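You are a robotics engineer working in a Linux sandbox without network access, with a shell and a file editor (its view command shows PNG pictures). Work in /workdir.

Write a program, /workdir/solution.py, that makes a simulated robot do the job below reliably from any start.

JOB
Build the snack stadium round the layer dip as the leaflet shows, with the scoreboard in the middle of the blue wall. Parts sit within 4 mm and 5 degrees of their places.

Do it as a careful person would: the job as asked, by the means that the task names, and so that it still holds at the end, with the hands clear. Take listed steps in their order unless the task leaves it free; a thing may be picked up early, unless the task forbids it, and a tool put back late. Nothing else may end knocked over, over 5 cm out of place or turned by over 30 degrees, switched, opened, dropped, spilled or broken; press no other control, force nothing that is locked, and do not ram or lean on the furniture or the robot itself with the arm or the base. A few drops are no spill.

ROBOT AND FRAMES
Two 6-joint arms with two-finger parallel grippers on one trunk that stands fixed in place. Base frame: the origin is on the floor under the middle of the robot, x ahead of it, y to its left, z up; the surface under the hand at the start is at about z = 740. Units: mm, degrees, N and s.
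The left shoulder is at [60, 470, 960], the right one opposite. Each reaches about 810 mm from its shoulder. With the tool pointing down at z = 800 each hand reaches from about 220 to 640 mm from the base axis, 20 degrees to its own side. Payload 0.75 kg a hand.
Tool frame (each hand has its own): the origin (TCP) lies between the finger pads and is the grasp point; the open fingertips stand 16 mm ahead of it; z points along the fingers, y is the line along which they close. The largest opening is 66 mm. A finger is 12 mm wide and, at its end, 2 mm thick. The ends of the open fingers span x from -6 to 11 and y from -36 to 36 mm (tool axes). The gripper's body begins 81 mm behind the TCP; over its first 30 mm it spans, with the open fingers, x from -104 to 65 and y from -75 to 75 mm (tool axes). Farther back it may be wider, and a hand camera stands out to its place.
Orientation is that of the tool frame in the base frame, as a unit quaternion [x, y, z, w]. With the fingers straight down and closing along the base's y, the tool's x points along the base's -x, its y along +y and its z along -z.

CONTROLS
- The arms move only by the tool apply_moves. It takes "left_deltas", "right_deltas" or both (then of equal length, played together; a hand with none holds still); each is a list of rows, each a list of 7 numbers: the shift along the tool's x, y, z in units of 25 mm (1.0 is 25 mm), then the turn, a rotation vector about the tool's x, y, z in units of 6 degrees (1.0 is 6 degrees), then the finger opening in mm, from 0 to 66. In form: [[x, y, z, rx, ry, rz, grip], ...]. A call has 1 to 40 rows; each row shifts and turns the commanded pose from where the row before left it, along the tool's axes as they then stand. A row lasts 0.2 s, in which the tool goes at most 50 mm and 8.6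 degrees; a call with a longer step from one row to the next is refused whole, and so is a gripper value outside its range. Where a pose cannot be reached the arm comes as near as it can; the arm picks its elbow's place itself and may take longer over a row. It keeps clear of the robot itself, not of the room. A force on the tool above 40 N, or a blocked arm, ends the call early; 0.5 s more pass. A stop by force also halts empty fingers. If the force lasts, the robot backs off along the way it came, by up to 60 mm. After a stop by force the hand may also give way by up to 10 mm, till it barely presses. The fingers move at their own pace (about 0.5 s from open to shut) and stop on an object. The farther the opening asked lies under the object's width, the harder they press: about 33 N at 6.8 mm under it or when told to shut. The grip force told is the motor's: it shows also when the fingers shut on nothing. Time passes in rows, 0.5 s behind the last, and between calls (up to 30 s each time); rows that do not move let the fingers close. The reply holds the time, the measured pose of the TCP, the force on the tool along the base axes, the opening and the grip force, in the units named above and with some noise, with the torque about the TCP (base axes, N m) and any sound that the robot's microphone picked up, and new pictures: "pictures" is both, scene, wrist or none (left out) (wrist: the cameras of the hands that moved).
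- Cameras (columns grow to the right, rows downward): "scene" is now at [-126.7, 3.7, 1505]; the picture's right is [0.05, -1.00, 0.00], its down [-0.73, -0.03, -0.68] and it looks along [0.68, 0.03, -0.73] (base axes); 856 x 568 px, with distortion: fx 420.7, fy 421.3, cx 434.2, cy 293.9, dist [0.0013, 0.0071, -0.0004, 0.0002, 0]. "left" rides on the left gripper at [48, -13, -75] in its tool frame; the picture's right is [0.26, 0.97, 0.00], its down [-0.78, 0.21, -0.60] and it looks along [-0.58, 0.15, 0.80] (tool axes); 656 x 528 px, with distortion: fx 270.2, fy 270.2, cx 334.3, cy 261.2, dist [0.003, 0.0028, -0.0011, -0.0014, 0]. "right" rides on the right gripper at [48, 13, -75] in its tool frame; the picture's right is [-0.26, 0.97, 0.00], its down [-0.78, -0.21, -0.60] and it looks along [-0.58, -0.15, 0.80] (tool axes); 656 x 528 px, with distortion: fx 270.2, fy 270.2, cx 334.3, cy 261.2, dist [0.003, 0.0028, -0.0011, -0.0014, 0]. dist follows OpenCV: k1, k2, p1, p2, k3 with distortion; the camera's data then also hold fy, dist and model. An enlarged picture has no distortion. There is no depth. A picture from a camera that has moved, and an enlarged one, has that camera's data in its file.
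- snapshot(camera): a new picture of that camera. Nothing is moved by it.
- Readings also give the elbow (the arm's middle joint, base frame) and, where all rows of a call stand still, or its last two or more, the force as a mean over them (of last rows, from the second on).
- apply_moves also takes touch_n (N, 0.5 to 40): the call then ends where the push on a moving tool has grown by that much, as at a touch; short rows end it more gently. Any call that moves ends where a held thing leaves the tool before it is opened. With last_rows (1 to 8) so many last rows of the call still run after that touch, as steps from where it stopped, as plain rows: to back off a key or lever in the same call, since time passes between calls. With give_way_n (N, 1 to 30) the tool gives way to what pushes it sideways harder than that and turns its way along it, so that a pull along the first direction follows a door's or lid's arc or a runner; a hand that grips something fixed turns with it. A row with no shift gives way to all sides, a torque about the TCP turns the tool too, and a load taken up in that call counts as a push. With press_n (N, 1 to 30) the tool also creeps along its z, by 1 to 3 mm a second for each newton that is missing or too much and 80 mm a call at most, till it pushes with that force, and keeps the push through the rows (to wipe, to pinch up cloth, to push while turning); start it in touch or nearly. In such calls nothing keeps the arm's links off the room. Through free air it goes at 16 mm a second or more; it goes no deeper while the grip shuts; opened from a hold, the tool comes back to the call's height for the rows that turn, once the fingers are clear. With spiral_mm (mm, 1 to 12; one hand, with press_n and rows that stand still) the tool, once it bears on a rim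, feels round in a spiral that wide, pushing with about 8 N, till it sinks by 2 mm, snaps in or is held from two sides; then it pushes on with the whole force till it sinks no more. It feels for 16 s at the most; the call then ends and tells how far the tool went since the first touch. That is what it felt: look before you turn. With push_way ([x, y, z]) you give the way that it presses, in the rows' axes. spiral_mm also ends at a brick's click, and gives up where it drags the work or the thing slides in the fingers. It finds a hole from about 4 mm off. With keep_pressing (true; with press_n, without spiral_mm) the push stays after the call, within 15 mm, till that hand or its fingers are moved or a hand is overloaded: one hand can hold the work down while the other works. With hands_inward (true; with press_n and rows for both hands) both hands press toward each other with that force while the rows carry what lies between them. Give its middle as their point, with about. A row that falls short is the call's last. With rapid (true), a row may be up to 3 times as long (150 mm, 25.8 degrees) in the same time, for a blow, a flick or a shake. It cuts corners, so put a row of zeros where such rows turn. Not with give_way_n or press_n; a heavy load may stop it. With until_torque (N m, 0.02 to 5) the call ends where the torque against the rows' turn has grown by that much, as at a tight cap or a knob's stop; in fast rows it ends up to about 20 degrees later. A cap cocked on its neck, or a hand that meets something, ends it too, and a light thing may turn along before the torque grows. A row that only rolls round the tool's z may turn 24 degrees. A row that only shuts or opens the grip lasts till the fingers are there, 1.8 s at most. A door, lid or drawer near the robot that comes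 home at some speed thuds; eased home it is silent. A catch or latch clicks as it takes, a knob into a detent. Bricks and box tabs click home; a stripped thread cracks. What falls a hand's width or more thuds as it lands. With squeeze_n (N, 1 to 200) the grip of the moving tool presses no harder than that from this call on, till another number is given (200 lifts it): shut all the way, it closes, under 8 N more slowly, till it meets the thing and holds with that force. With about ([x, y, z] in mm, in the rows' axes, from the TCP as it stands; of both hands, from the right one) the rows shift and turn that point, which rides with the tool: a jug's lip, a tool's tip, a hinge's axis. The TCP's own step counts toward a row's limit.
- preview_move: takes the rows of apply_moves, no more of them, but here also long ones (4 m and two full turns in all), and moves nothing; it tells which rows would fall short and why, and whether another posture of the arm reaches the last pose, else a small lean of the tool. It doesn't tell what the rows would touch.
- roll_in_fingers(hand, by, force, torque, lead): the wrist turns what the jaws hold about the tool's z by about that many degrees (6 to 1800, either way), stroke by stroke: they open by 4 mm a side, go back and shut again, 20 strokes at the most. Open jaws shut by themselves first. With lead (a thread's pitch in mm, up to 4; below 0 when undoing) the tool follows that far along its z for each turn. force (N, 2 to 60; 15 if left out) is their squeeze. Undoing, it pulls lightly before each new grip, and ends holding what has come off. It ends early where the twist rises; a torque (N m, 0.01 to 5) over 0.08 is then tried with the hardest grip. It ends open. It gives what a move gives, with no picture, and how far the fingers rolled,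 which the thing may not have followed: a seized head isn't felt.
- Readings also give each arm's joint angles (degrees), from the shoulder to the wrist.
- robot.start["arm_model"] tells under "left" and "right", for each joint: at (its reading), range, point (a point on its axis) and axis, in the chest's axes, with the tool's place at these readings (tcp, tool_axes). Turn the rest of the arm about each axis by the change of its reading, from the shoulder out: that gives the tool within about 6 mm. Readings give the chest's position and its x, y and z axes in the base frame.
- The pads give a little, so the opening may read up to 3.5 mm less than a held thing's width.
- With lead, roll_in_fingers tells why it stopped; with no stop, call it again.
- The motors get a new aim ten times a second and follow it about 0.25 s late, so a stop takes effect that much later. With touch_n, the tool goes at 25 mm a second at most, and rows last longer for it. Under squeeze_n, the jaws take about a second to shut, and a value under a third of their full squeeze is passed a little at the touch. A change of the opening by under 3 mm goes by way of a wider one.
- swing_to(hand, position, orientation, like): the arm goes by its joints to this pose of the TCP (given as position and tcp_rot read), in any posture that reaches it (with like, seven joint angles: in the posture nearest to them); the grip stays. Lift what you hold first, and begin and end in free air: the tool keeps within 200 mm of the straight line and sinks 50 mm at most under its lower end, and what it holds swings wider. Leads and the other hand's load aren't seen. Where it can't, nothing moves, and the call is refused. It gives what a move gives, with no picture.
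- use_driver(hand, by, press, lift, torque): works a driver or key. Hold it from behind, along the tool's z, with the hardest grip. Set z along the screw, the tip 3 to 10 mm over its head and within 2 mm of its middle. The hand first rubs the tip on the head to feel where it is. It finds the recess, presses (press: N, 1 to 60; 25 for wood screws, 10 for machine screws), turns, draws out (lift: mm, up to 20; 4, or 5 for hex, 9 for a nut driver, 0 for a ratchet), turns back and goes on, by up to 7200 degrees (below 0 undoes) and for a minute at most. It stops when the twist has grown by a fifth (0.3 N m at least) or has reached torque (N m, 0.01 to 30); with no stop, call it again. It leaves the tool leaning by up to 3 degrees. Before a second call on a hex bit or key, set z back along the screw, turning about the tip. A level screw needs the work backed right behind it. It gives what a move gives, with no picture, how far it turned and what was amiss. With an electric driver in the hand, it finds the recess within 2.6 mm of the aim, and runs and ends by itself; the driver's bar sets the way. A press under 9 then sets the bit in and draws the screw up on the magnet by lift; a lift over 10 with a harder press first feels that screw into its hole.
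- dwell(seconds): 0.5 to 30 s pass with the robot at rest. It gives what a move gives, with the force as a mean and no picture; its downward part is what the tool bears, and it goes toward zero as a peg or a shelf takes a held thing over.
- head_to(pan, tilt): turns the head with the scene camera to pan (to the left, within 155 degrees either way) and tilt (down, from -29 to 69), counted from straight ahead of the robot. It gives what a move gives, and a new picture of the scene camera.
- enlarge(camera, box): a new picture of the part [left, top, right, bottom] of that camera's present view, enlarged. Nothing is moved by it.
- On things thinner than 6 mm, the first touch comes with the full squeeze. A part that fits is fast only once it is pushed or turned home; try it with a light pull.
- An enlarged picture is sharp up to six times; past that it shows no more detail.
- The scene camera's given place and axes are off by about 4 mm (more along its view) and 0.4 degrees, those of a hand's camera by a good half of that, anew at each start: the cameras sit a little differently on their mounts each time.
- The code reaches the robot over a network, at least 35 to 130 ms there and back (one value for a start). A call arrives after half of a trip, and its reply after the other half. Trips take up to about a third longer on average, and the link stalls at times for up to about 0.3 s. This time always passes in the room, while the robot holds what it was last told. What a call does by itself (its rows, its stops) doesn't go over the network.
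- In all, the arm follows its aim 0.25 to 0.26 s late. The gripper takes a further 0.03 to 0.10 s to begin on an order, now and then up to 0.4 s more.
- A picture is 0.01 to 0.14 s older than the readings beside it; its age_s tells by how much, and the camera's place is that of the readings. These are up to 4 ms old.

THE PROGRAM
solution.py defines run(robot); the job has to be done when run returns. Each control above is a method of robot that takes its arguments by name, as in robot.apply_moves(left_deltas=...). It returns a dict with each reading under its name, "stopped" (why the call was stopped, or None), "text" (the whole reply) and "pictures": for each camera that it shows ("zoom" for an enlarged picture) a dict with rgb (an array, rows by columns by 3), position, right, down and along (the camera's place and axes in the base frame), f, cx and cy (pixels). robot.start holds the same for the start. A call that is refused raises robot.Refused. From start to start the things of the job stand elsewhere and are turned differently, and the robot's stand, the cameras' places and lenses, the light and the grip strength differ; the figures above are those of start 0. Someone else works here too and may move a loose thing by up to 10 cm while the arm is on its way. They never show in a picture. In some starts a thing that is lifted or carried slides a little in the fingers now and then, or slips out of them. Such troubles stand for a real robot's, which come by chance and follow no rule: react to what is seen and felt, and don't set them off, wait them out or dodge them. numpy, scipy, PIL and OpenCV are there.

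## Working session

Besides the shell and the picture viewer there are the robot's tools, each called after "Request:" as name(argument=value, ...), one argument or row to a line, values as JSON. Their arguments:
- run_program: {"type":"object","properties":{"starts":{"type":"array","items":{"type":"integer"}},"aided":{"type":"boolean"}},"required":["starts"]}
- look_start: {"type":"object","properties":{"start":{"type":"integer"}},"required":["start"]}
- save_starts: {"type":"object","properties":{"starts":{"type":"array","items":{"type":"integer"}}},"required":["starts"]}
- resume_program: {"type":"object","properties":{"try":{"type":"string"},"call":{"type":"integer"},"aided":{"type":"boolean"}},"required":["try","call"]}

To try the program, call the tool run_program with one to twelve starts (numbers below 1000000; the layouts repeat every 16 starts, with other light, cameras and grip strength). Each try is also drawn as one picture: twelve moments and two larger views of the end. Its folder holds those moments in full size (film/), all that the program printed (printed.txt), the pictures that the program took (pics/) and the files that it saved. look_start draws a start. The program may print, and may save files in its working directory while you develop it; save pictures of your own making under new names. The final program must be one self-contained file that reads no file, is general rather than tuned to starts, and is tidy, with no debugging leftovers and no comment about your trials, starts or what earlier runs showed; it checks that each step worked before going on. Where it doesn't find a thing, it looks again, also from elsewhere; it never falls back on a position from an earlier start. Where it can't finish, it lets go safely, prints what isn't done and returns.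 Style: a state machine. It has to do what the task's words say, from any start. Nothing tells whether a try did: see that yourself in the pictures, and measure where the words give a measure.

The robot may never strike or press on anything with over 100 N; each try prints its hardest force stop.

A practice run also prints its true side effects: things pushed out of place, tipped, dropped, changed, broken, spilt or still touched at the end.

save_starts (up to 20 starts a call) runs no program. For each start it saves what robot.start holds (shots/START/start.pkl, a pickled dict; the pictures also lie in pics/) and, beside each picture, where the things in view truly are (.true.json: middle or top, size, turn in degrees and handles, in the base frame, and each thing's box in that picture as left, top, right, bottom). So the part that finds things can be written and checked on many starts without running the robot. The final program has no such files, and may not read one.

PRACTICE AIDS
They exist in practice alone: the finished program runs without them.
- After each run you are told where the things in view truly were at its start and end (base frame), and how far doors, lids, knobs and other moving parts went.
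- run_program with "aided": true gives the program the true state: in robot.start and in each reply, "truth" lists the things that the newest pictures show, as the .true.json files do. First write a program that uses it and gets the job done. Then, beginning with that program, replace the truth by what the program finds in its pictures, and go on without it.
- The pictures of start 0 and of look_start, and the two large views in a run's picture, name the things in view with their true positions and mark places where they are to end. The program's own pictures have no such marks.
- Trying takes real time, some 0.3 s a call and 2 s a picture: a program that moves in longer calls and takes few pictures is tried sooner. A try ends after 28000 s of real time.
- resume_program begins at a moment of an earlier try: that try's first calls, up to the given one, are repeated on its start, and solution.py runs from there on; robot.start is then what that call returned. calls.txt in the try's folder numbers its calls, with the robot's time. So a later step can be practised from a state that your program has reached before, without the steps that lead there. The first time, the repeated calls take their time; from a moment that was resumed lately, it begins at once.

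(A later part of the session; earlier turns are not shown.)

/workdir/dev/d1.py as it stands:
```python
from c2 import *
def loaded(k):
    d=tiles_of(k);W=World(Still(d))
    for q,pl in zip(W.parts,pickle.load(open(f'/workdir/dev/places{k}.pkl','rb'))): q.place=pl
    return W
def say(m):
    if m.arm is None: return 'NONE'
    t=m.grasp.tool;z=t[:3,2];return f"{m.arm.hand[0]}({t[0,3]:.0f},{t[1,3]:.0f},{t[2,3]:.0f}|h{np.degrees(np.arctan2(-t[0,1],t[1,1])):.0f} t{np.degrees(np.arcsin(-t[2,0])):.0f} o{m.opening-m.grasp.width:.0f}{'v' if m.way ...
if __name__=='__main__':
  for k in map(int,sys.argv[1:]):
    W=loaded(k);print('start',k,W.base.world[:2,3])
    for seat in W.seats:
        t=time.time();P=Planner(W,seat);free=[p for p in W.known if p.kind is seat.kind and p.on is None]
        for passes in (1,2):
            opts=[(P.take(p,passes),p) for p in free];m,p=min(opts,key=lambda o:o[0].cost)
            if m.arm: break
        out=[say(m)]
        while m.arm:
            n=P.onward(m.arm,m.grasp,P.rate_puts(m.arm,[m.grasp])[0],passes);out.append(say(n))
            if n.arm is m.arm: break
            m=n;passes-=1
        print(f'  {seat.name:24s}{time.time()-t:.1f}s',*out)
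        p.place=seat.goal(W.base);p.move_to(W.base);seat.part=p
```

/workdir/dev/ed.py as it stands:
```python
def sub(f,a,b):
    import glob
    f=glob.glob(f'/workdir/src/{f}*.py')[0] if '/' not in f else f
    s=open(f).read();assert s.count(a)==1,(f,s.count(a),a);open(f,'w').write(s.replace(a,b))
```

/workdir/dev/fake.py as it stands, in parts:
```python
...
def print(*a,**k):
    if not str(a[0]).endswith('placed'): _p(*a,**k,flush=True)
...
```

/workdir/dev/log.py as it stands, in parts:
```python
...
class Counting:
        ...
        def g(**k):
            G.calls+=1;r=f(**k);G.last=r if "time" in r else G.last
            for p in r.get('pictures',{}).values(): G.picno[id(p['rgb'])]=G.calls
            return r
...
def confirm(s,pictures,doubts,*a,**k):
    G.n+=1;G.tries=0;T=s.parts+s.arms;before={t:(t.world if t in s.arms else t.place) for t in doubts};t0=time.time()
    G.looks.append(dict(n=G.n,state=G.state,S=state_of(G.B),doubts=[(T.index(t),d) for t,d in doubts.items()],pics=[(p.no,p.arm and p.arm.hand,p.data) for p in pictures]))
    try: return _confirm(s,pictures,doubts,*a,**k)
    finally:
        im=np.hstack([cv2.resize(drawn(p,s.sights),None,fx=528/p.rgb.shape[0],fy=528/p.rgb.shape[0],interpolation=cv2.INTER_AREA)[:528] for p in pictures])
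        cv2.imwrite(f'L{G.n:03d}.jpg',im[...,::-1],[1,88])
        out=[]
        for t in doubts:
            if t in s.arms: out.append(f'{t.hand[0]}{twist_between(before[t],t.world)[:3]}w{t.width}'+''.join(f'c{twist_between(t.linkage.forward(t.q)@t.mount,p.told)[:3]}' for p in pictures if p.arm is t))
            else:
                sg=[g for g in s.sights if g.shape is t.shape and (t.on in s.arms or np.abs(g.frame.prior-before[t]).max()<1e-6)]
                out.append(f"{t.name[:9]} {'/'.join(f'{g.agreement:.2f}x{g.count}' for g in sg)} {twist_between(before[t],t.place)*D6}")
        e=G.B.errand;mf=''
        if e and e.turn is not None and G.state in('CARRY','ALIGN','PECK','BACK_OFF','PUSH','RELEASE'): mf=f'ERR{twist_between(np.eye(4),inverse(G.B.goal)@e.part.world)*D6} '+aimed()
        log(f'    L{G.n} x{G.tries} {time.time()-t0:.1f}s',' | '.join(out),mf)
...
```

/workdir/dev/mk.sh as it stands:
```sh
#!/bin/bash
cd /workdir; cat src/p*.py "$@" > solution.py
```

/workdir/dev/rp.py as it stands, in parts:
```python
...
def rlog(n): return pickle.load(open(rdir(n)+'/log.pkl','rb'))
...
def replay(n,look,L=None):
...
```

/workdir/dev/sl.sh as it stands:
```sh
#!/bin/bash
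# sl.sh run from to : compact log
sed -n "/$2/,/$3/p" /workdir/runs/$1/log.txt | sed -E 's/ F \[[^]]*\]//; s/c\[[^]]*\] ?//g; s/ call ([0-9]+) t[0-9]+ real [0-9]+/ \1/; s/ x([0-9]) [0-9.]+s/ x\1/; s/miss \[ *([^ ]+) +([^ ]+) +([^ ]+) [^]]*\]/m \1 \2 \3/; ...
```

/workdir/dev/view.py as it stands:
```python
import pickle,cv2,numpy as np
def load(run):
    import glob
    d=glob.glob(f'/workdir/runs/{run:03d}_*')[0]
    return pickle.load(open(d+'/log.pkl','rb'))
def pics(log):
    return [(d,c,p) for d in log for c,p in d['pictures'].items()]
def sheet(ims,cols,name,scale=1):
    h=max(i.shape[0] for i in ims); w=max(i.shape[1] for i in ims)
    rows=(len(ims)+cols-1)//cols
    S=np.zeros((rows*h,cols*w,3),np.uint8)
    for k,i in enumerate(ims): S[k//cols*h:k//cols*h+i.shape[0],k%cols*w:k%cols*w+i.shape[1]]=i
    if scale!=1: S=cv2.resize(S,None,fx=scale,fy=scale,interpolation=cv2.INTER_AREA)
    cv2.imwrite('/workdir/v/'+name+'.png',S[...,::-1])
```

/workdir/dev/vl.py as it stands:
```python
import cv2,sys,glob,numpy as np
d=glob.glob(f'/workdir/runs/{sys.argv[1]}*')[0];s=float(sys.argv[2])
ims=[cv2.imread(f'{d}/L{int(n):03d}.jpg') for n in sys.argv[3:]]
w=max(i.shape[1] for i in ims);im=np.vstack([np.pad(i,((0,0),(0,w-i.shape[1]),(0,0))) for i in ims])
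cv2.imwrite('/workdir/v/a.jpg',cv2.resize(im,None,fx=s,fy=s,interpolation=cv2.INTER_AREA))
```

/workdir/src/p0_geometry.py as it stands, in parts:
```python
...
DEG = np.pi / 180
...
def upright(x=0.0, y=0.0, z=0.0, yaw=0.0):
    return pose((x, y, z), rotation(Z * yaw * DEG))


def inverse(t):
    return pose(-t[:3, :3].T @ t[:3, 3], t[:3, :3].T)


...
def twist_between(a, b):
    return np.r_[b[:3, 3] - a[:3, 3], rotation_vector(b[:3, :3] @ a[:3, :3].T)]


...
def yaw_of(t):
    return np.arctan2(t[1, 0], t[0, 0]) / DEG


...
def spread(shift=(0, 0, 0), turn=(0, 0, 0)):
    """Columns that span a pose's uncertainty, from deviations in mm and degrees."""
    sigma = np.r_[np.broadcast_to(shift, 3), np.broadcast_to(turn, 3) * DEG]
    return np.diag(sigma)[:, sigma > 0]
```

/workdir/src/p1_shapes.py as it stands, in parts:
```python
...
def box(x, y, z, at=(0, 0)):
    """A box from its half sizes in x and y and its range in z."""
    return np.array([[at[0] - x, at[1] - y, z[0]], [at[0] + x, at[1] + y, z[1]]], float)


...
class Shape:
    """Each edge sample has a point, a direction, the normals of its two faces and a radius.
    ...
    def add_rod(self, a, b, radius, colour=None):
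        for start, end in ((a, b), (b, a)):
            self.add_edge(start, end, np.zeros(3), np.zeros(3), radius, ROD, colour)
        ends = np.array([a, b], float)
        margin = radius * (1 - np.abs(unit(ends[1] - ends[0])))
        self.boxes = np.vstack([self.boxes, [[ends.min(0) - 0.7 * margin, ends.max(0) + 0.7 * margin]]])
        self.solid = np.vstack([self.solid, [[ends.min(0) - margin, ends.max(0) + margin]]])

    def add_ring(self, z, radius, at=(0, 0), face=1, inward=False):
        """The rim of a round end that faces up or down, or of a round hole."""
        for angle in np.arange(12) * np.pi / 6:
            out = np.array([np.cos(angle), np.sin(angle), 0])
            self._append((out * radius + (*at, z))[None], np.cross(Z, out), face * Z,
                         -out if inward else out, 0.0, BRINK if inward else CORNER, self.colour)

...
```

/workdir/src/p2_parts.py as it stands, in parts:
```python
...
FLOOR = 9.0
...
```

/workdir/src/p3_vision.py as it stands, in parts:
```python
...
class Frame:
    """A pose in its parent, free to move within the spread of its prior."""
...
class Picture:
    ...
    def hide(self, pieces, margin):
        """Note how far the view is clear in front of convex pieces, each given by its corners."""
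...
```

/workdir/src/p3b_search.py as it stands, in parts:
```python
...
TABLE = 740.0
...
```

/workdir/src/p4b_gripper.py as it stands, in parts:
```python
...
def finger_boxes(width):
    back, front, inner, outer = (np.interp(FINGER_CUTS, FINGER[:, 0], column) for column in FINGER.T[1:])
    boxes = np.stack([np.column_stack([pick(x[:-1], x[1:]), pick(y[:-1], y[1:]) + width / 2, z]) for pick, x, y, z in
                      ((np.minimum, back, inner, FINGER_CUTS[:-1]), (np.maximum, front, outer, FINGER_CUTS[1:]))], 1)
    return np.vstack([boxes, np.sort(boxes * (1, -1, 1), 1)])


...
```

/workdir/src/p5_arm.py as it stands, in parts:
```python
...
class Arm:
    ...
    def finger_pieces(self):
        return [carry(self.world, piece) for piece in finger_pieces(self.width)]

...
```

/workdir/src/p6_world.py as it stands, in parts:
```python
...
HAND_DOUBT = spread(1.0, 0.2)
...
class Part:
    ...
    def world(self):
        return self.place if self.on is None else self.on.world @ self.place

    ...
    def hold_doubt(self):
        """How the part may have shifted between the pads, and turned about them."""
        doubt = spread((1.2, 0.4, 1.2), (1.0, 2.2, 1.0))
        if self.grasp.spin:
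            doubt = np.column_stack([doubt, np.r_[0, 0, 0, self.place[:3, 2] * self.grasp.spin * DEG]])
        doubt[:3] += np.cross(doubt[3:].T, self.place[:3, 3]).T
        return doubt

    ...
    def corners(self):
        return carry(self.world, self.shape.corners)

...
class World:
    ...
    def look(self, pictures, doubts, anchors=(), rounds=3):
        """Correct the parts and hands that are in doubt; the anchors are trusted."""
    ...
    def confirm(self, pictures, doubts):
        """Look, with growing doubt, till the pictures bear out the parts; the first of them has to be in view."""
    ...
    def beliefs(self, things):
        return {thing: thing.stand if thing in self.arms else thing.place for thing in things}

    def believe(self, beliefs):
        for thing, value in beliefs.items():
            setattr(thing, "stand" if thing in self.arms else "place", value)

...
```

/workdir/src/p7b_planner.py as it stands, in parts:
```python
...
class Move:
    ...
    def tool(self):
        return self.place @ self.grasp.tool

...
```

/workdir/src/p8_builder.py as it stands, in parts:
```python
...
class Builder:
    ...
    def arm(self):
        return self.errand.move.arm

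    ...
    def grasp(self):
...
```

```bash
cd /workdir/dev; export OMP_NUM_THREADS=1; cat > h2.py <<'E'
from rp import *
np.set_printoptions(precision=2,suppress=True,linewidth=200)
def shakes(dirs):
  out=[]
  for d in dirs:
    L=rlog(d);last={};seq=0
    for c,st,h,aims,q0,q1,load,t,F,le in L['sends']:
        if st!='ALIGN': seq+=1
        if st=='ALIGN' and len(aims)==8 and np.abs(aims[0]-aims[1]).max()<1e-9:
            out.append(dict(d=d,h=h,seq=(d,seq),m=np.abs(aims[0]-aims[-1])>1e-6,e0=(last[h]-q0)/DEG,e=(aims[-1]-q1)/DEG,da=(aims[-1]-last[h])/DEG,dq=(q1-q0)/DEG,q=q1/DEG,load=load))
        last[h]=aims[-1]
  return out
if __name__=='__main__':
  R=shakes(['019_start6','019_start7','019_start5','019_start14']);print(len(R))
  seqs={}
  for r in R: seqs.setdefault(r['seq'],[]).append(r)
  for k,S in seqs.items():
    E=np.array([r['e'] for r in S]);M=np.array([r['m'] for r in S]);D=np.array([r['dq'] for r in S])
    print(k[0][4:],S[0]['h'][0],len(S),S[0]['q'].round(),'sd e shaken',np.array([E[M[:,j],j].std() if M[:,j].sum()>2 else np.nan for j in(0,2,3,4,5)]),'rms dq others',np.array([np.sqrt((D[~M[:,j],j]**2).mean()) if (~M[:,j]).sum()>1 else np.nan for j in(0,2,3,4,5)]))
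  S=max(seqs.values(),key=len)
  for r in S[:22]: print(''.join('WSERPT'[j] if r['m'][j] else '.' for j in range(6)),'da',r['da'],'e',r['e'])
E
python3 h2.py 2>&1 | grep -v Warn
```

```text
310
start6 l 4 [-23.  46.  66. -19.  61.  74.] sd e shaken [ nan  nan 0.12  nan 0.18] rms dq others [0.02 0.32  nan 0.3   nan]
start6 l 31 [-23.  45.  65. -19.  61.  75.] sd e shaken [ nan 0.28 0.16 0.17 0.21] rms dq others [0.02 0.18 0.11 0.2  0.24]
start6 r 6 [ 38.  52.  57. -15.  55.  39.] sd e shaken [ nan 0.31  nan 0.23 0.16] rms dq others [0.02  nan 0.19  nan 0.17]
start6 l 28 [-41.  29. 100. -12.  65. 145.] sd e shaken [0.11  nan 0.09 0.14 0.16] rms dq others [0.08 0.04 0.16 0.19 0.17]
start7 l 8 [-26.  50.  59. -19.  65.  76.] sd e shaken [ nan  nan 0.1  0.11 0.2 ] rms dq others [0.02 0.16 0.11 0.3  0.18]
start7 r 14 [35. 46. 63. -9. 60. 36.] sd e shaken [ nan  nan 0.11 0.15 0.11] rms dq others [0.02 0.13 0.12 0.29 0.23]
start7 l 22 [ -64.   21.  120.   52.   36. -101.] sd e shaken [ nan  nan 0.27 0.07 0.29] rms dq others [0.02 0.08 0.24 0.12 0.33]
start7 l 15 [-64.  57.  49. -25.  41.  46.] sd e shaken [ nan  nan 0.23 0.19 0.32] rms dq others [0.01 0.22 0.33 0.36 0.35]
start5 r 17 [37. 42. 71.  6. 62. 36.] sd e shaken [ nan  nan 0.07 0.17 0.1 ] rms dq others [0.01 0.15 0.11 0.22 0.17]
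start5 l 11 [-57.  42.  85.  53.  44. -96.] sd e shaken [ nan  nan 0.28 0.15 0.36] rms dq others [0.05 0.08 0.51 0.13 0.3 ]
start5 r 5 [  34.   41.   77.    1.   61. -145.] sd e shaken [ nan  nan 0.05 0.04 0.1 ] rms dq others [0.03 0.19 0.14  nan  nan]
start5 l 2 [-53.  48.  62.  26.  55. -65.] sd e shaken [nan nan nan nan nan] rms dq others [0.01  nan 0.29  nan  nan]
start5 l 44 [-53.  49.  61.  27.  56. -65.] sd e shaken [ nan 0.38 0.16 0.22 0.18] rms dq others [0.06 0.24 0.19 0.18 0.17]
start14 r 13 [  37.   48.   64.    9.   75. -141.] sd e shaken [ nan  nan 0.06 0.11 0.2 ] rms dq others [0.03 0.24 0.14 0.38 0.17]
start14 l 12 [-52.  38.  80.  20.  52. -60.] sd e shaken [ nan  nan 0.07  nan 0.13] rms dq others [0.03 0.1  0.16 0.16 0.23]
start14 l 11 [-52.  37.  80.  20.  52. -62.] sd e shaken [ nan  nan 0.09 0.1  0.16] rms dq others [0.05 0.17 0.15 0.22 0.13]
start14 l 32 [-52.  37.  82.  34.  46. -73.] sd e shaken [ nan  nan 0.19 0.06 0.16] rms dq others [0.06 0.08 0.21 0.15 0.19]
start14 l 35 [-54.  38.  83.  40.  46. -78.] sd e shaken [ nan  nan 0.15 0.08 0.18] rms dq others [0.04 0.07 0.16 0.18 0.19]
....PT da [ 0.    0.15  0.    0.    0.02 -0.48] e [ 0.01 -2.35  0.01  0.29 -0.05 -0.36]
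.....T da [0.  0.  0.  0.  0.  1.2] e [ 0.   -2.3   0.31  0.4  -0.39 -0.55]
.....T da [ 0.    0.    0.    0.    0.   -0.19] e [-0.01 -2.22 -0.07  0.48 -0.29 -0.46]
..E.PT da [ 0.    0.   -0.48  0.    0.41 -0.23] e [-0.01 -2.2  -0.35  0.13  0.09 -0.16]
...R.T da [ 0.    0.    0.   -0.1   0.   -0.68] e [-0.02 -2.12 -0.4   0.32  0.31 -0.38]
.....T da [0.   0.   0.   0.   0.   1.21] e [-0.03 -2.07 -0.36  0.56  0.02 -0.62]
...R.T da [ 0.    0.    0.    0.01  0.   -1.9 ] e [-0.04 -2.   -0.14  0.19 -0.19 -0.18]
...R.. da [ 0.    0.    0.   -0.09  0.    0.  ] e [-0.03 -1.98 -0.26  0.11  0.07 -0.19]
...R.T da [ 0.    0.    0.   -0.06  0.    0.96] e [-0.03 -1.89 -0.22  0.19 -0.15 -0.  ]
....P. da [ 0.    0.    0.    0.   -0.02  0.  ] e [-0.02 -1.86 -0.22  0.32 -0.08  0.04]
...R.T da [ 0.    0.    0.    0.05  0.   -0.46] e [-0.01 -1.88 -0.15  0.08 -0.04  0.01]
...R.T da [ 0.    0.    0.   -0.08  0.    0.92] e [-0.05 -1.8  -0.21  0.39 -0.08 -0.2 ]
...R.T da [ 0.    0.    0.    0.09  0.   -0.75] e [-0.03 -1.81 -0.05  0.09 -0.1  -0.01]
....P. da [ 0.   -0.15  0.    0.    0.1   0.  ] e [-0.04 -0.88 -0.07  0.43 -0.12 -0.19]
...R.T da [ 0.    0.    0.    0.04  0.   -0.74] e [-0.11 -1.17  0.22  0.02 -0.06 -0.33]
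..E.P. da [ 0.    0.    1.12  0.   -1.24  0.  ] e [-0.28 -0.68  0.22 -0.26  0.12 -0.45]
...RPT da [ 0.    0.    0.   -0.52  0.39  0.44] e [-0.11 -0.6   0.19 -0.11 -0.07 -0.32]
...R.T da [ 0.    0.    0.    0.4   0.   -0.55] e [ 0.07 -0.66  0.2  -0.19 -0.06 -0.24]
...R.T da [0.   0.   0.   0.37 0.   0.63] e [ 0.1  -0.69  0.25  0.12 -0.09 -0.4 ]
...R.T da [0.   0.   0.   0.16 0.   0.28] e [ 0.17 -0.74  0.26 -0.05  0.   -0.26]
W..R.. da [ 0.12  0.    0.   -0.88  0.    0.  ] e [-0.02 -0.7   0.35 -0.01  0.02 -0.35]
..E.P. da [ 0.    0.   -0.82  0.    0.58  0.  ] e [ 0.02 -0.79 -0.27  0.06  0.1  -0.46]
```

```bash
cd /workdir; for s in 5 14; do dev/sl.sh 019_start$s "ERRAND goal" "zzzz" | sed -E 's/ [lr] n0 S [^h]*h([-0-9.]+) a([0-9.]+);/ \2/g; s/\| base ([^ ]*) \[[^]]*\]/| \1/' | cut -c1-300 | head -52; done
```

```text
ERRAND goal post[325 173.]->left goal post cpu2 l(0,0,70|h-90 t20 o16z)4.2
 APPROACH 208
 r n32 m 0.3 0.4 -0.1 ; l n20 m 1.4 -1.9 0.8 ;
 L37 x1 goal post 0.86x247/0.84x52 [0.7 0.1 0.3 0 -0.3 0] | l[0.5 0.7 -1.2]w24.4
 GRASP 213
 l n3 m 0.6 0.5 -1.1 ;
 L38 x1 goal post 0.87x247/0.86x54 [0.4 0.1 0.1 0 0 0] | l[0.4 0.4 -0.2]w24.4
 l n3 m 0.5 0.8 -1.1 ; l n14 m 0.8 -0.5 1.5 ; l n3 m 1.5 -1.3 1.2 ; l n3 m 0.5 -0.3 0.2 ;
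 LIFT 221
 l n9 m 1 -1.2 0.6 ;
 L39 x3 goal post 0.78x128/0.86x18 [4.4 -0.4 -5.1 1.2 6.2 -0.9] | l[0.1 -0.9 -0.2]w6.6
 ROUTE 224
 route l(0,0,70|h-90 t20 o4z)4.1 [481.3 28.7 749]
 CARRY 224
 l n16 m 1 0.4 3.5 ;
 L40 x1 goal post 0.83x101/0.92x62 [0.1 0.7 0.6 -1.9 0.8 -0.9] | 0.99x260/0.99x260 | l[-0.5 0.3 -0.6]w6.6ERR[1.7 -1.4 142.2 0.3 -1.4 2] 
 l n14 m 1.3 -1.3 2.8 ;
 L41 x1 goal post 0.79x118/0.00x0/0.82x104 [0.2 -0.6 -1.4 1.4 -0.3 0.7] | 0.99x156/0.99x145/0.99x34 | l[0.3 -0.4 0.7]w6.6ERR[-2.7 -0.9 28.4 -0.6 1.4 -0.9] 
 ALIGN 231
 l n2 m 0.3 0.7 2 h9.3 a3.92; 2.37 2.11 l n2 m 0.6 -1.3 1.4 h8.7 a0.36;
 L42 x1 goal post 0.80x114/0.88x6/0.84x102 [0 0 0.4 0.1 0.1 0.3] | 0.98x133/0.98x152/0.90x25 | l[0 0.1 0.1]w6.6ERR[-1.9 -1.6 20.1 0 0.8 -0.3] h8.2 a0.40
 PECK 238
 l n2 m 1.5 -2.7 10.4 h4.5 a0.65;
 L43 x1 goal post 0.78x110/0.88x9/0.84x99 [0.1 0.2 -0.2 -0.2 0 0] | 0.92x128/0.98x147/0.75x25 | l[-0.3 0 -0.1]w6.6ERR[-0.9 -1 16.6 0.1 -0.1 -0.9] h4.6 a0.53
 BACK_OFF 242
 l n2 m -0.8 0.5 -0.7 h6.3 a1.47;
 L44 x1 goal post 0.79x109/0.89x33/0.84x97 [0 0 0.2 -0.1 0 -0.1] | 0.96x128/0.95x155/0.88x26 | l[0.4 0.2 -0.5]w6.6ERR[-0.4 -0.9 18 0.3 -0.2 -0.4] h6.0 a1.70
 ALIGN 246
 1.03 0.46 1.47 1.23 1.07 1.56 0.69 0.76 0.66 0.86 0.75 1.08 1.08 l n2 m -0.7 0.4 -1.6 h5.6 a0.17;
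 L45 x1 goal post 0.78x130/0.85x37/0.84x114 [0 -0.1 -0.1 0.1 -0.1 0] | 0.96x129/0.97x152/0.79x26 | l[-0.3 0 0.6]w6.6ERR[-1 -0.9 17.6 0.4 0.3 0.4] h5.7 a0.73
 1.44 2.66 4.87 1.35 1.44 1.19 1.28 1.27 1.58 0.74 1.21 1.87 1.06 0.29
 L46 x3 goal post 0.73x107/0.79x25/0.53x96 [-3.2 1.6 3.1 -1.2 -4.2 2] | 0.97x124/0.98x142/0.89x25 | l[0 0 -0.2]w6.3ERR[0.6 -4.7 14.4 -3.4 -1.4 -1.1] h2.9 a6.21
 l n8 m -0.7 0 -0.6 h6.4 a1.73; 1.03 0.93 2.80 1.92 1.66 1.80 1.03 0.99 1.20 0.87 0.41
 L47 x3 goal post 0.75x149/0.97x36/0.73x147 [0.2 -1.2 2.1 5.1 -3.9 10.4] | 0.97x117/0.98x160/0.89x20 | l[0.2 -0.2 -0.2]w6.3ERR[-2.8 -1.8 15.4 -4.4 1.8 -11.1] h4.0 a4.46
 l n19 m -0.9 0.4 -0.8 h6.3 a0.96; 1.64 0.61 1.55 1.21 1.33 0.45
 PECK 302
 l n2 m 1.2 -0.5 1.7 h-4.2 a1.48;
 L48 x1 goal post 0.87x139/0.78x117/0.82x139 [-1.9 0.1 -3.2 -0.2 -0.8 0.3] | 0.96x77/0.96x160/0.80x13 | l[0.1 -0.2 0.5]w6.3ERR[0.9 -0.8 11.4 -0.5 -0.7 -0.5] h-0.5 a1.37
 l n2 m 1.3 -1.3 4.2 h-4.7 a2.66;
 L49 x1 goal post 0.90x133/0.76x107/0.86x133 [-0.2 -0.3 0 0.2 -0.3 -0.2] | 0.95x72/0.97x155/0.80x12 | l[0.1 0.1 -0.1]w6.3ERR[0.9 -0.8 7 -0.6 -0.5 -0.2] h-4.9 a2.69
 PUSH 310
 l n4 m 1.1 -0.4 6.7 h-7.3 a4.31;
 L50 x1 goal post 0.91x129/0.74x107/0.88x129 [0.1 0.4 0 -0.3 0.2 0.4] | 0.97x69/0.95x154/0.86x11 | l[-0.1 0 0]w6.3ERR[0.6 -1.2 4.6 0 -0.8 -0.7] h-7.3 a4.10
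 RELEASE 314
 l n9 m 0.4 0.1 -0.6 ;
 L51 x1 goal post 0.87x235/0.76x220 [-0.9 1.5 3 0.4 0 -0.2] | 0.97x184/0.95x184 | l[-0.1 0.2 -0.8]w12.3ERR[0.9 -1.5 3 -0.4 0 -0.2] 
>>> left goal post: placed
 CHOOSE 319
ERRAND goal post[296 243.]->left goal post cpu2 l(0,0,70|h90 t20 o16z)4.3
 APPROACH 124
 r n32 m -0.8 -0.9 0.3 ; l n18 m 0.6 1.4 0.2 ;
 L21 x1 goal post 0.85x241/0.86x133 [0.5 0 0.3 0 0.1 0] | l[0.7 0.8 -1.8]w24.0
 GRASP 129
 l n3 m -0.7 0.1 -0.5 ;
 L22 x1 goal post 0.88x245/0.84x127 [-0.1 0.1 0 0 0 0.3] | l[0.5 0.1 -0.1]w24.0
 l n14 m -0.5 -1.6 0.9 ; l n3 m -0.2 0.3 -0.3 ;
 LIFT 135
 l n8 m -0.5 -1.1 -0.1 ;
 L23 x1 goal post 0.83x115/0.81x69 [0.5 0.3 -2.9 0.4 0 -0.7] | l[0.5 -0.3 0.1]w6.5
 ROUTE 138
 route l(0,0,70|h90 t20 o4v)4.2 [427.2 81 749]
 CARRY 138
 l n16 m 1.9 1.4 0.8 ;
 L24 x1 goal post 0.83x116/0.82x70 [2.3 -0.3 -0.3 0.2 1.6 0] | 0.99x260/0.99x260 | l[-0.3 0.4 -0.4]w6.5ERR[-1.4 -0.4 139.9 -1.2 -0.1 0.2] 
 l n14 m 0.7 0.3 0.7 ;
 L25 x1 goal post 0.86x114/0.23x9/0.81x98 [-2.8 0.8 0.7 -0.6 -2.1 0.7] | 0.92x186/0.96x202/0.87x70 | l[-0.4 -0.4 0.3]w6.5ERR[-0.3 3.4 25.3 2.2 0.6 -0.6] 
 ALIGN 145
 l n6 m -0.6 -0.5 0.1 h7.4 a0.80; 1.56 0.78 1.05 0.77 0.63 1.50 2.15 0.92 2.28 2.02 1.59 0.59 l n5 m 0 0.1 -0.4 h6.8 a0.66;
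 L26 x1 goal post 0.84x113/0.68x25/0.86x107 [0.2 0.2 0.1 -0.2 0.2 0.3] | 0.96x162/0.98x189/0.89x65 | l[0.2 0.3 0]w6.5ERR[1.9 1.4 18.4 -0.1 -0.6 0.1] h6.5 a0.19
 PECK 162
 l n2 m 0.9 -1.8 10.1 h3.9 a1.10;
 L27 x3 goal post 0.80x114/0.84x31/0.74x108 [2.9 -0.3 0.5 0.1 2.4 -0.7] | 0.95x146/0.94x186/0.92x51 | l[-0.3 -0.1 -0.3]w6.5ERR[1 -2.1 14.2 -2.3 -0.2 0.4] h2.4 a3.91
 BACK_OFF 166
 l n2 m -1.4 1.7 -1.9 h5.8 a5.84;
 L28 x3 goal post 0.78x133/0.93x23/0.75x126 [-2.2 -0.5 1.4 0.9 -2.3 0.6] | 0.94x160/0.98x184/0.92x62 | l[0.3 0.3 0.3]w6.5ERR[1.6 0.3 17.1 0.1 -1.2 -0.2] h5.3 a1.27
 ALIGN 170
 1.40 0.75 0.37
 L29 x1 goal post 0.81x122/0.59x17/0.86x110 [-2.4 0.7 -1.3 -0.7 -2 0.3] | 0.97x171/0.97x188/0.90x68 | l[-0.1 -0.3 -0.2]w6.5ERR[1.8 3.6 21.3 2.4 -0.7 -0.1] h9.6 a2.25
 l n5 m 0.8 0.5 -0.7 h6.6 a1.44; 0.76 1.28 1.01 0.70 1.61 0.76 1.06 0.42
 L30 x3 goal post 0.79x122/0.69x35/0.85x111 [-0.1 0.2 0.2 -0.1 0 0.1] | 0.98x160/0.98x200/0.89x67 | l[0.1 -0.1 0.1]w6.5ERR[2.9 2.5 22.1 -0.1 0.2 -1.5] h10.1 a0.55
 PECK 188
 l n2 m 1.7 0.1 2.2 h-3.9 a2.62;
 L31 x1 goal post 0.88x121/0.85x24/0.92x111 [-0.8 -0.3 0.2 0.1 -0.9 -0.7] | 0.91x125/0.97x181/0.88x57 | l[0.2 0 0.3]w6.5ERR[-0.8 1.4 7.6 -0.2 0.9 -0.8] h-4.3 a3.70
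 PUSH 192
 l n4 m 3.2 -1 6.1 h-7.9 a8.99;
 L32 x1 goal post 0.88x108/0.76x21/0.88x101 [1.5 1.4 -1.2 -1.1 1.9 1.6] | 0.94x124/0.97x183/0.83x54 | l[-0.1 0 -0.3]w6.5ERR[-0.4 2.5 4.2 -1 1.6 -1.4] h-7.5 a6.48
 RELEASE 196
 l n9 m -1.6 -1.1 -1.1 ;
 L33 x1 goal post 0.90x257/0.86x198 [-0.2 2.4 2.7 0.6 0.2 -1] | 0.94x259/0.96x260 | l[0.7 0.1 0.5]w12.4ERR[-0.2 2.4 2.7 0.6 0.2 -1] 
>>> RELEASE: the goal post does not sit in its place
 RECOVER 201
 l n9 m -0.4 -0.5 -1.4 ; l n21 m 0.7 -0.6 -1 ;
 SEARCH 205
 L34 x1 base 0.97x260 [-0.3 -0.1 0 0 0 0] 
 lost []
 CHOOSE 211
ERRAND goal post[429 81.]->left goal post cpu2 l(0,25,79|h90 t30 o16v)5.0
 APPROACH 211
 l n22 m -2.2 -1.7 -0.9 ;
 L35 x1 goal post 0.92x152/0.87x215 [0.1 0.6 -0.1 0.1 -0.1 -0.1] | l[0.4 0 0.2]w21.4
```

```bash
cd /workdir; python3 - <<'E'
import json
for t in json.load(open('shots/7/pics/000_scene.true.json')) if False else []: pass
import glob
seen={}
for f in sorted(glob.glob('shots/*/pics/*.true.json')):
    d=json.load(open(f));d=d if isinstance(d,list) else d.get('things',d)
    for t in d: seen.setdefault(t['name'],t)
for k,t in seen.items(): print(k,{a:b for a,b in t.items() if a in('middle','size','top')})
E
for s in 6 7 5 14; do echo; awk '/ ERRAND|^ERRAND/{printf "\n%s %s: ",$2,$3} /^  (PECK|PUSH|BACK_OFF|RELEASE)/{printf "%s(%s) ",$1,($1=="PECK"?last:"")} /^    L/{last=$NF} / n0 S/{printf "."; last=$NF}' runs/019_start$s/log.txt | grep PECK; done; python3 dev/vl.py 019_start5 0.75 43 51
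```

```text
stadium base {'size': [370.0, 284.0, 21.0]}
layer dip dish {'size': [150.0, 90.0, 60.0]}
red snack tray {'size': [190.0, 46.0, 42.0]}
blue snack tray {'size': [190.0, 46.0, 42.0]}
white snack tray {'size': [100.0, 46.0, 42.0]}
black snack tray {'size': [100.0, 46.0, 42.0]}
red stadium wall {'size': [310.0, 6.0, 65.0]}
blue stadium wall {'size': [310.0, 6.0, 65.0]}
white stadium wall {'size': [224.0, 6.0, 65.0]}
corner post {'size': [26.0, 26.0, 84.0]}
goal post {'size': [12.0, 62.0, 125.0]}
orange pennant {'size': [48.0, 5.0, 95.0]}

corner post[463.: ....PECK(a0.42) BACK_OFF() ...............................PECK(a0.51) PUSH() RELEASE() 
corner post[280.: ......PECK(a0.54) PUSH() RELEASE() 
corner post[384.: ............................PECK(a0.32) PUSH() RELEASE() 

corner post[414.: ........PECK(a0.57) PUSH() RELEASE() 
corner post[248.: ..............PECK(a0.55) PUSH() RELEASE() 
corner post[286.: ......................PECK(a0.50) PUSH() RELEASE() 
corner post[563.: ...............PECK(a0.52) PUSH() RELEASE() 

dip dish[: .................PECK(a0.33) PUSH() RELEASE() 
white tray[: ...........PECK(a0.32) PUSH() RELEASE() 
black tray[: .....PECK(a0.32) PUSH() RELEASE() 
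goal post[325.: ..PECK(a0.40) BACK_OFF() ............................................PECK(a0.45) PUSH() RELEASE() 

dip dish[: PECK(a0.34) PUSH() RELEASE() 
black tray[: .............PECK(a0.38) PUSH() RELEASE() 
goal post[296.: ............PECK(a0.19) BACK_OFF() ...........PECK(a0.55) PUSH() RELEASE() 
goal post[429.: ................................PECK(a0.66) BACK_OFF() ...................................PECK(a0.53) BACK_OFF() 
```

View /workdir/v/a.jpg

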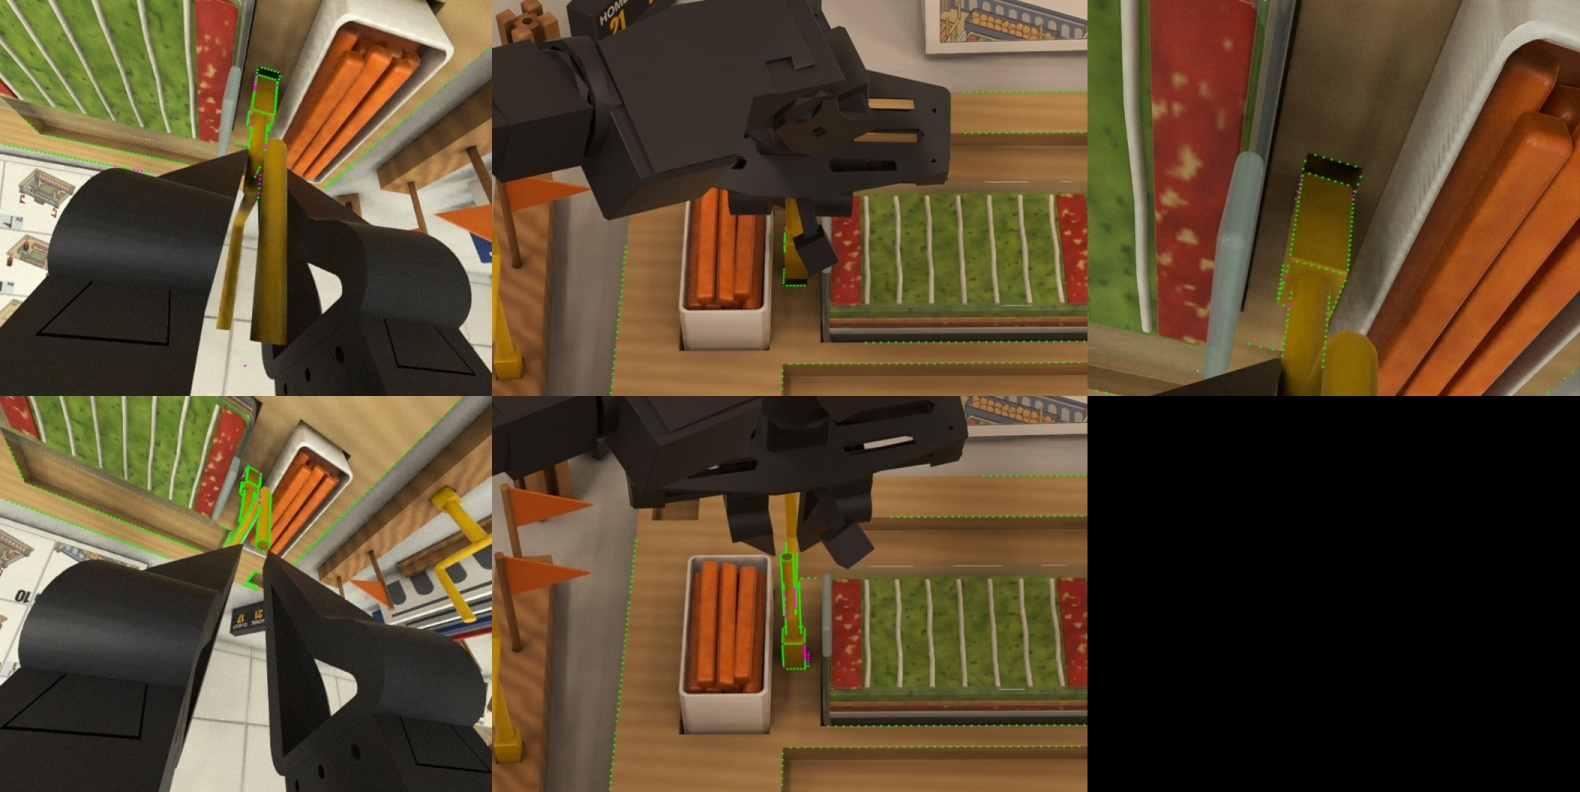

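```bash
cd /workdir/dev; export OMP_NUM_THREADS=1
cat > edit.py <<'E'
from ed import sub
sub('p3_','''        self.camera, self.arm = Frame(self.told), None
''','''        self.camera, self.arm, self.covers = Frame(self.told), None, []
''')
sub('p3_','''    def hide(self, pieces, margin):
        """Note how far the view is clear in front of convex pieces, each given by its corners."""''','''    def hide(self, pieces, margin, side=np.min):
        """Note how far the view is clear: to the near or the far side of convex pieces, each given by its corners."""''')
sub('p3_','-points[:, 2].min()):','-side(points[:, 2])):')
sub('p3_','.astype(np.int32)), points[:, 2].min())','.astype(np.int32)), side(points[:, 2]))')
sub('p3_','[*solids, *self.covers,','[*solids, *self.covers, *picture.covers,')
sub('p6','''        picture.hide(arm.finger_pieces(), picture.focal[0] / 90)
''','''        picture.covers = [(finger_boxes(arm.width), arm.world)]
        picture.hide(arm.finger_pieces(), picture.focal[0] / 90, np.max)
''')
sub('p3_','''        self.gradient = np.einsum("ni,nij->nj", self.normal, motion)
''','''        self.gradient = np.einsum("ni,nij->nj", self.normal, motion)
        self.blur = np.hypot(1, SHAPE_DOUBT * np.linalg.norm(self.gradient, axis=1))[:, None]
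''')
sub('p3_','PIXEL_CENTRE = 0.5\n','PIXEL_CENTRE = 0.5\nSHAPE_DOUBT = 0.2\n')
sub('p3_','''        offsets = offsets + (jacobian @ value)[:, None]
''','''        blur = np.vstack([s.blur for s in live])
        offsets, jacobian = (offsets + (jacobian @ value)[:, None]) / blur, jacobian / blur
''')
E
python3 edit.py; ./mk.sh
cat > h3.py <<'E'
from rp import *
import lib
np.set_printoptions(precision=2,suppress=True,linewidth=200)
def gs(foot=28,bar=75,top=122,half=28.2,r=3,rs=4,w=6):
    shape = Shape("yellow", [box(w, w, (0, foot))], step=1.5)
    shape.add_rod((0, 0, foot), (0, 0, bar-3), rs)
    shape.add_rod((0, -26, bar), (0, 26, bar), r)
    for s in (-1, 1):
        shape.add_rod((0, s * half, bar+2), (0, s * half, top), r)
        shape.add_ring(top, r, at=(0, s * half))
    return shape
cases=[]
for run,ns,seated in(('019_start5',(51,),1),('019_start14',(33,35,36),1),('019_start5',(37,38),0),('019_start14',(21,22),0)):
    L=rlog(run)
    for n in ns: cases.append((run,n,seated,*replay(run,n,L)))
def score(v,show=False):
    sh=gs(**v);tot=0;out=[]
    for run,n,seated,B,P,D in cases:
        W=B.world;p=next(iter(D));p.shape=sh;keep=W.beliefs([p,W.base,*W.arms]);a=P[0].arm
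        w=p.world;g=upright(*w[:2,3],TABLE+(FLOOR if seated else 5),yaw_of(w));p.place=g if p.on is None else inverse(p.on.world)@g
        W.look(P,{p:spread((2,2,0.01 if seated else 5),(.5,.5,2)),a:HAND_DOUBT,W.base:spread((.5,.5,0),(0,0,.1))},anchors=[W.holder])
        s=[s for s in W.sights if s.shape is sh and s.count];t=sum(x.agreement*x.count for x in s)/sum(x.count for x in s);tot+=t*(1 if seated else .5);out.append((round(t,2),round(p.world[2,3]-TABLE,1)))
        W.believe(keep)
    if show: print(v,round(tot,3),out)
    return tot
v=dict(foot=31,bar=78,top=125,half=28.2,r=3,rs=4,w=6)
score(dict(v,foot=28,bar=75,top=122),1);score(v,1)
for k,steps in dict(foot=(-2,-1,-.5,.5,1,2),bar=(-2,-1,-.5,.5,1,2),top=(-1,-.5,.5),half=(-.4,-.2,.2),r=(-.2,.2),rs=(-.2,.2),w=(-.2,.2)).items():
    r={d:score(dict(v,**{k:v[k]+d})) for d in(0,*steps)};print(k,v[k],{d:round(float(x),3) for d,x in sorted(r.items())});v[k]+=max(r,key=r.get)
score(v,1)
E
time python3 h3.py 2>&1 | sed 's/np.float64//g'
```

```text
{'foot': 28, 'bar': 75, 'top': 122, 'half': 28.2, 'r': 3, 'rs': 4, 'w': 6} 4.985 [((0.62), (9.0)), ((0.86), (9.0)), ((0.89), (9.0)), ((0.88), (9.0)), ((0.88), (7.6)), ((0.86), (7.5)), ((0.86), (8.1)), ((0.87), (7.8))]
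{'foot': 31, 'bar': 78, 'top': 125, 'half': 28.2, 'r': 3, 'rs': 4, 'w': 6} 5.037 [((0.63), (9.0)), ((0.89), (9.0)), ((0.9), (9.0)), ((0.88), (9.0)), ((0.88), (4.6)), ((0.86), (4.6)), ((0.86), (5.1)), ((0.86), (4.8))]
foot 31 {-2: 4.945, -1: 4.99, -0.5: 5.007, 0: 5.037, 0.5: 5.043, 1: 5.051, 2: 5.079}
bar 78 {-2: 5.032, -1: 5.078, -0.5: 5.08, 0: 5.079, 0.5: 5.067, 1: 5.061, 2: 5.017}
top 125 {-1: 5.081, -0.5: 5.088, 0: 5.08, 0.5: 5.046}
half 28.2 {-0.4: 5.076, -0.2: 5.077, 0: 5.088, 0.2: 5.09}
r 3 {-0.2: 5.08, 0: 5.09, 0.2: 4.831}
rs 4 {-0.2: 5.055, 0: 5.09, 0.2: 5.054}
w 6 {-0.2: 5.099, 0: 5.09, 0.2: 4.997}
{'foot': 33, 'bar': 77.5, 'top': 124.5, 'half': 28.4, 'r': 3, 'rs': 4, 'w': 5.8} 5.099 [((0.63), (9.0)), ((0.9), (9.0)), ((0.92), (9.0)), ((0.9), (9.0)), ((0.89), (5.0)), ((0.87), (4.9)), ((0.87), (5.3)), ((0.87), (5.2))]
real	1m14.225s
user	1m13.772s
sys	0m0.393s
```

```bash
cd /workdir/dev; export OMP_NUM_THREADS=1
cat > edit.py <<'E'
from ed import sub
sub('p2','''[box(6, 6, (0, 28))], step=1.5)
    shape.add_rod((0, 0, 28), (0, 0, 72), 4.0)
    shape.add_rod((0, -26, 75), (0, 26, 75), 3.0)
    for s in (-1, 1):
        shape.add_rod((0, s * 28.2, 77), (0, s * 28.2, 122), 3.0)
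        shape.add_ring(122, 3.0, at=(0, s * 28.2))''','''[box(5.9, 5.9, (0, 32))], step=1.5)
    shape.add_rod((0, 0, 32), (0, 0, 75), 4.0)
    shape.add_rod((0, -25, 77.7), (0, 25, 77.7), 3.0)
    for s in (-1, 1):
        shape.add_rod((0, s * 28.2, 81), (0, s * 28.2, 124.7), 3.0)
        shape.add_ring(124.7, 3.0, at=(0, s * 28.2))''')
sub('p5b','[((0, 0, 70), 0, 0), ((0, 0, 48), 0.8, 0.3)]','[((0, 0, 72), 0, 0), ((0, 0, 52), 0.8, 0.3)]')
sub('p5b','((0, s * 25, 79), 0.8, 2)','((0, s * 25, 82), 0.8, 2)')
sub('p5b','((0, s * 28.2, 104), 2, np.inf)','((0, s * 28.2, 107), 2, np.inf)')
E
python3 edit.py; ./mk.sh
cat >> rp.py <<'E'
def drawn(pic,sights):
    im=pic.rgb.copy()
    for s in sights:
        if s.picture is pic and s.count:
            for p,w in zip(s.pixels,getattr(s,'support',np.zeros(s.count))): cv2.circle(im,(int(p[0]*16),int(p[1]*16)),14,(0,255,0) if w>0.5 else (255,0,255),-1,cv2.LINE_AA,4)
    return im
def montage(rows,scale=1):
    ims=[np.hstack([cv2.resize(i,None,fx=528/i.shape[0],fy=528/i.shape[0],interpolation=cv2.INTER_AREA)[:528] for i in r]) for r in rows];w=max(i.shape[1] for i in ims)
    cv2.imwrite('/workdir/v/a.jpg',cv2.resize(np.vstack([np.pad(i,((0,0),(0,w-i.shape[1]),(0,0))) for i in ims]),None,fx=scale,fy=scale,interpolation=cv2.INTER_AREA)[...,::-1])
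D6=np.array([1,1,1,57.3,57.3,57.3])
E
cat > h4.py <<'E'
from rp import *
np.set_printoptions(precision=1,suppress=True,linewidth=200)
rows=[]
for run,ns in(('019_start5',(39,40,41,42,43,44,45,46,47,48,49,50,51)),('019_start14',(23,24,25,26,27,28,29,30,31,32,33))):
    L=rlog(run);anchor=None
    for n in ns:
        B,P,D=replay(run,n,L);W=B.world;p=next(iter(D))
        if p.on in W.arms:
            p.grasp.tool=p.grasp.tool@np.eye(4);p.grasp.tool[2,3]=73
            p.anchor=p.place=anchor if anchor is not None else inverse(p.grasp.tool);D[p]=p.hold_doubt()
        else: p.place=W.seats[-2].place
        try: W.confirm(P,D)
        except Setback as e: print(e)
        anchor=p.anchor
        print(n,'/'.join(f'{g.agreement:.2f}x{g.count}' for g in W.sights if g.shape is p.shape),twist_between(np.eye(4),p.place@p.grasp.tool)*D6 if p.on in W.arms else '',twist_between(W.seats[-2].place,inverse(W.base.world)@p.world)*D6)
        if (run,n) in(('019_start5',43),('019_start14',27)): rows.append([drawn(q,W.sights) for q in P])
montage(rows,.7)
E
python3 h4.py
```

```text
39 0.82x140/0.87x18 [ 1.6  0.5 -1.9  0.3  1.5 -0.2] [-142.3 -157.8   30.2    0.4   -0.3 -176.1]
40 0.88x147/0.96x76 [ 1.8  0.4 -1.6  0.1  1.2  0.1] [  -1.7    5.1  138.6   -2.4    8.6 -179.8]
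41 0.84x133/0.00x0/0.91x98 [ 1.8  0.3 -4.   0.1  1.7 -0.5] [  2.4   3.1  25.1  -0.9  -9.5 178.7]
42 0.87x139/0.00x0/0.96x101 [ 2.2  0.2 -4.7 -0.1  1.4 -0.6] [   1.7    3.3   17.7   -0.1    9.  -179.7]
43 0.84x136/0.00x0/0.95x104 [ 2.1  0.1 -4.8 -0.2  1.5 -0.4] [  0.8   2.7  14.2   1.4  -8.7 179.1]
44 0.87x141/0.44x27/0.92x105 [ 2.1  0.  -4.8 -0.1  1.6 -0.3] [  0.4   2.4  15.7   1.6  -8.4 179.4]
45 0.85x146/0.89x48/0.93x102 [ 1.9  0.2 -4.4  0.1  1.7 -0.5] [   0.8    2.6   15.    -0.5    7.8 -179.4]
46 0.86x178/0.80x26/0.94x137 [ 2.8  0.1 -5.2  4.  -1.1 10.9] [  1.    4.4  14.    1.6 -11.  167.8]
47 0.88x177/0.47x33/0.95x141 [ 2.9  0.  -5.4  4.  -1.2 11.2] [  3.    0.7  17.   -2.5  -6.9 169.3]
48 0.90x167/0.80x107/0.91x135 [ 2.5  0.2 -3.8  4.3 -1.3 11.8] [ -0.7   0.4   7.9   0.7  -0.1 179.6]
49 0.89x161/0.78x105/0.93x131 [ 2.7  0.1 -4.8  4.3 -1.5 11.4] [  -0.7   -0.2    4.3   -0.3    0.1 -179.9]
50 0.83x159/0.50x113/0.83x131 [ 2.3  0.1 -3.8  4.1 -1.6 12.2] [ -1.2   8.6   0.9   0.6  -0.  179.5]
51 0.77x221/0.34x225  [ 1.  -2.6 -3.5 -2.7 -2.   2.5]
23 0.89x134/0.95x76 [-0.1  1.2 -3.3  0.5  0.9 -1.1] [-156.9 -137.1   30.5   -0.8   -0.8    4.3]
24 0.89x158/0.94x65 [ 0.1  0.8 -4.2  0.3  0.8 -0.7] [ -1.5   0.6 138.5  -0.7   0.2  -0.1]
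25 0.89x142/0.90x17/0.93x101 [-0.2  0.9 -3.7  0.3  1.1 -0.5] [ 0.1  1.5 22.9  0.6  0.2 -0.6]
26 0.89x146/0.92x32/0.94x106 [ 0.2  0.7 -3.8 -0.   0.8 -0.4] [ 2.3 -0.5 16.2 -1.2 -0.9  0.3]
27 0.89x135/0.86x30/0.93x107 [-0.1  0.7 -3.7 -0.3  1.3 -0.5] [ 0.9 -1.8 13.6 -1.6  0.1  0.2]
28 0.88x185/0.29x30/0.91x126 [ 0.5  0.9 -3.5  0.5 -1.  -0. ] [ 1.4  0.6 16.6  0.9 -0.9 -0.3]
29 0.86x167/0.23x27/0.93x115 [ 0.5  0.9 -3.7  0.3 -1.  -0.1] [ 2.2  2.  18.8  1.2 -1.   0.1]
30 0.88x153/0.96x43/0.94x114 [ 0.5  0.7 -3.6  0.1 -1.1  0.2] [ 3.2  0.7 19.6 -1.2 -0.  -1.5]
31 0.88x145/0.93x27/0.94x105 [ 0.8  0.8 -3.6  0.2 -2.2 -0.5] [-0.6  0.1  5.  -0.9  0.8 -0.8]
32 0.91x127/0.70x15/0.94x101 [ 0.1  0.5 -2.8 -0.9 -0.2  1. ] [-0.3  1.3  0.6 -1.9  1.4 -1.4]
33 0.90x240/0.90x200  [-0.   1.4  0.1  0.2  0.1 -0.9]
```

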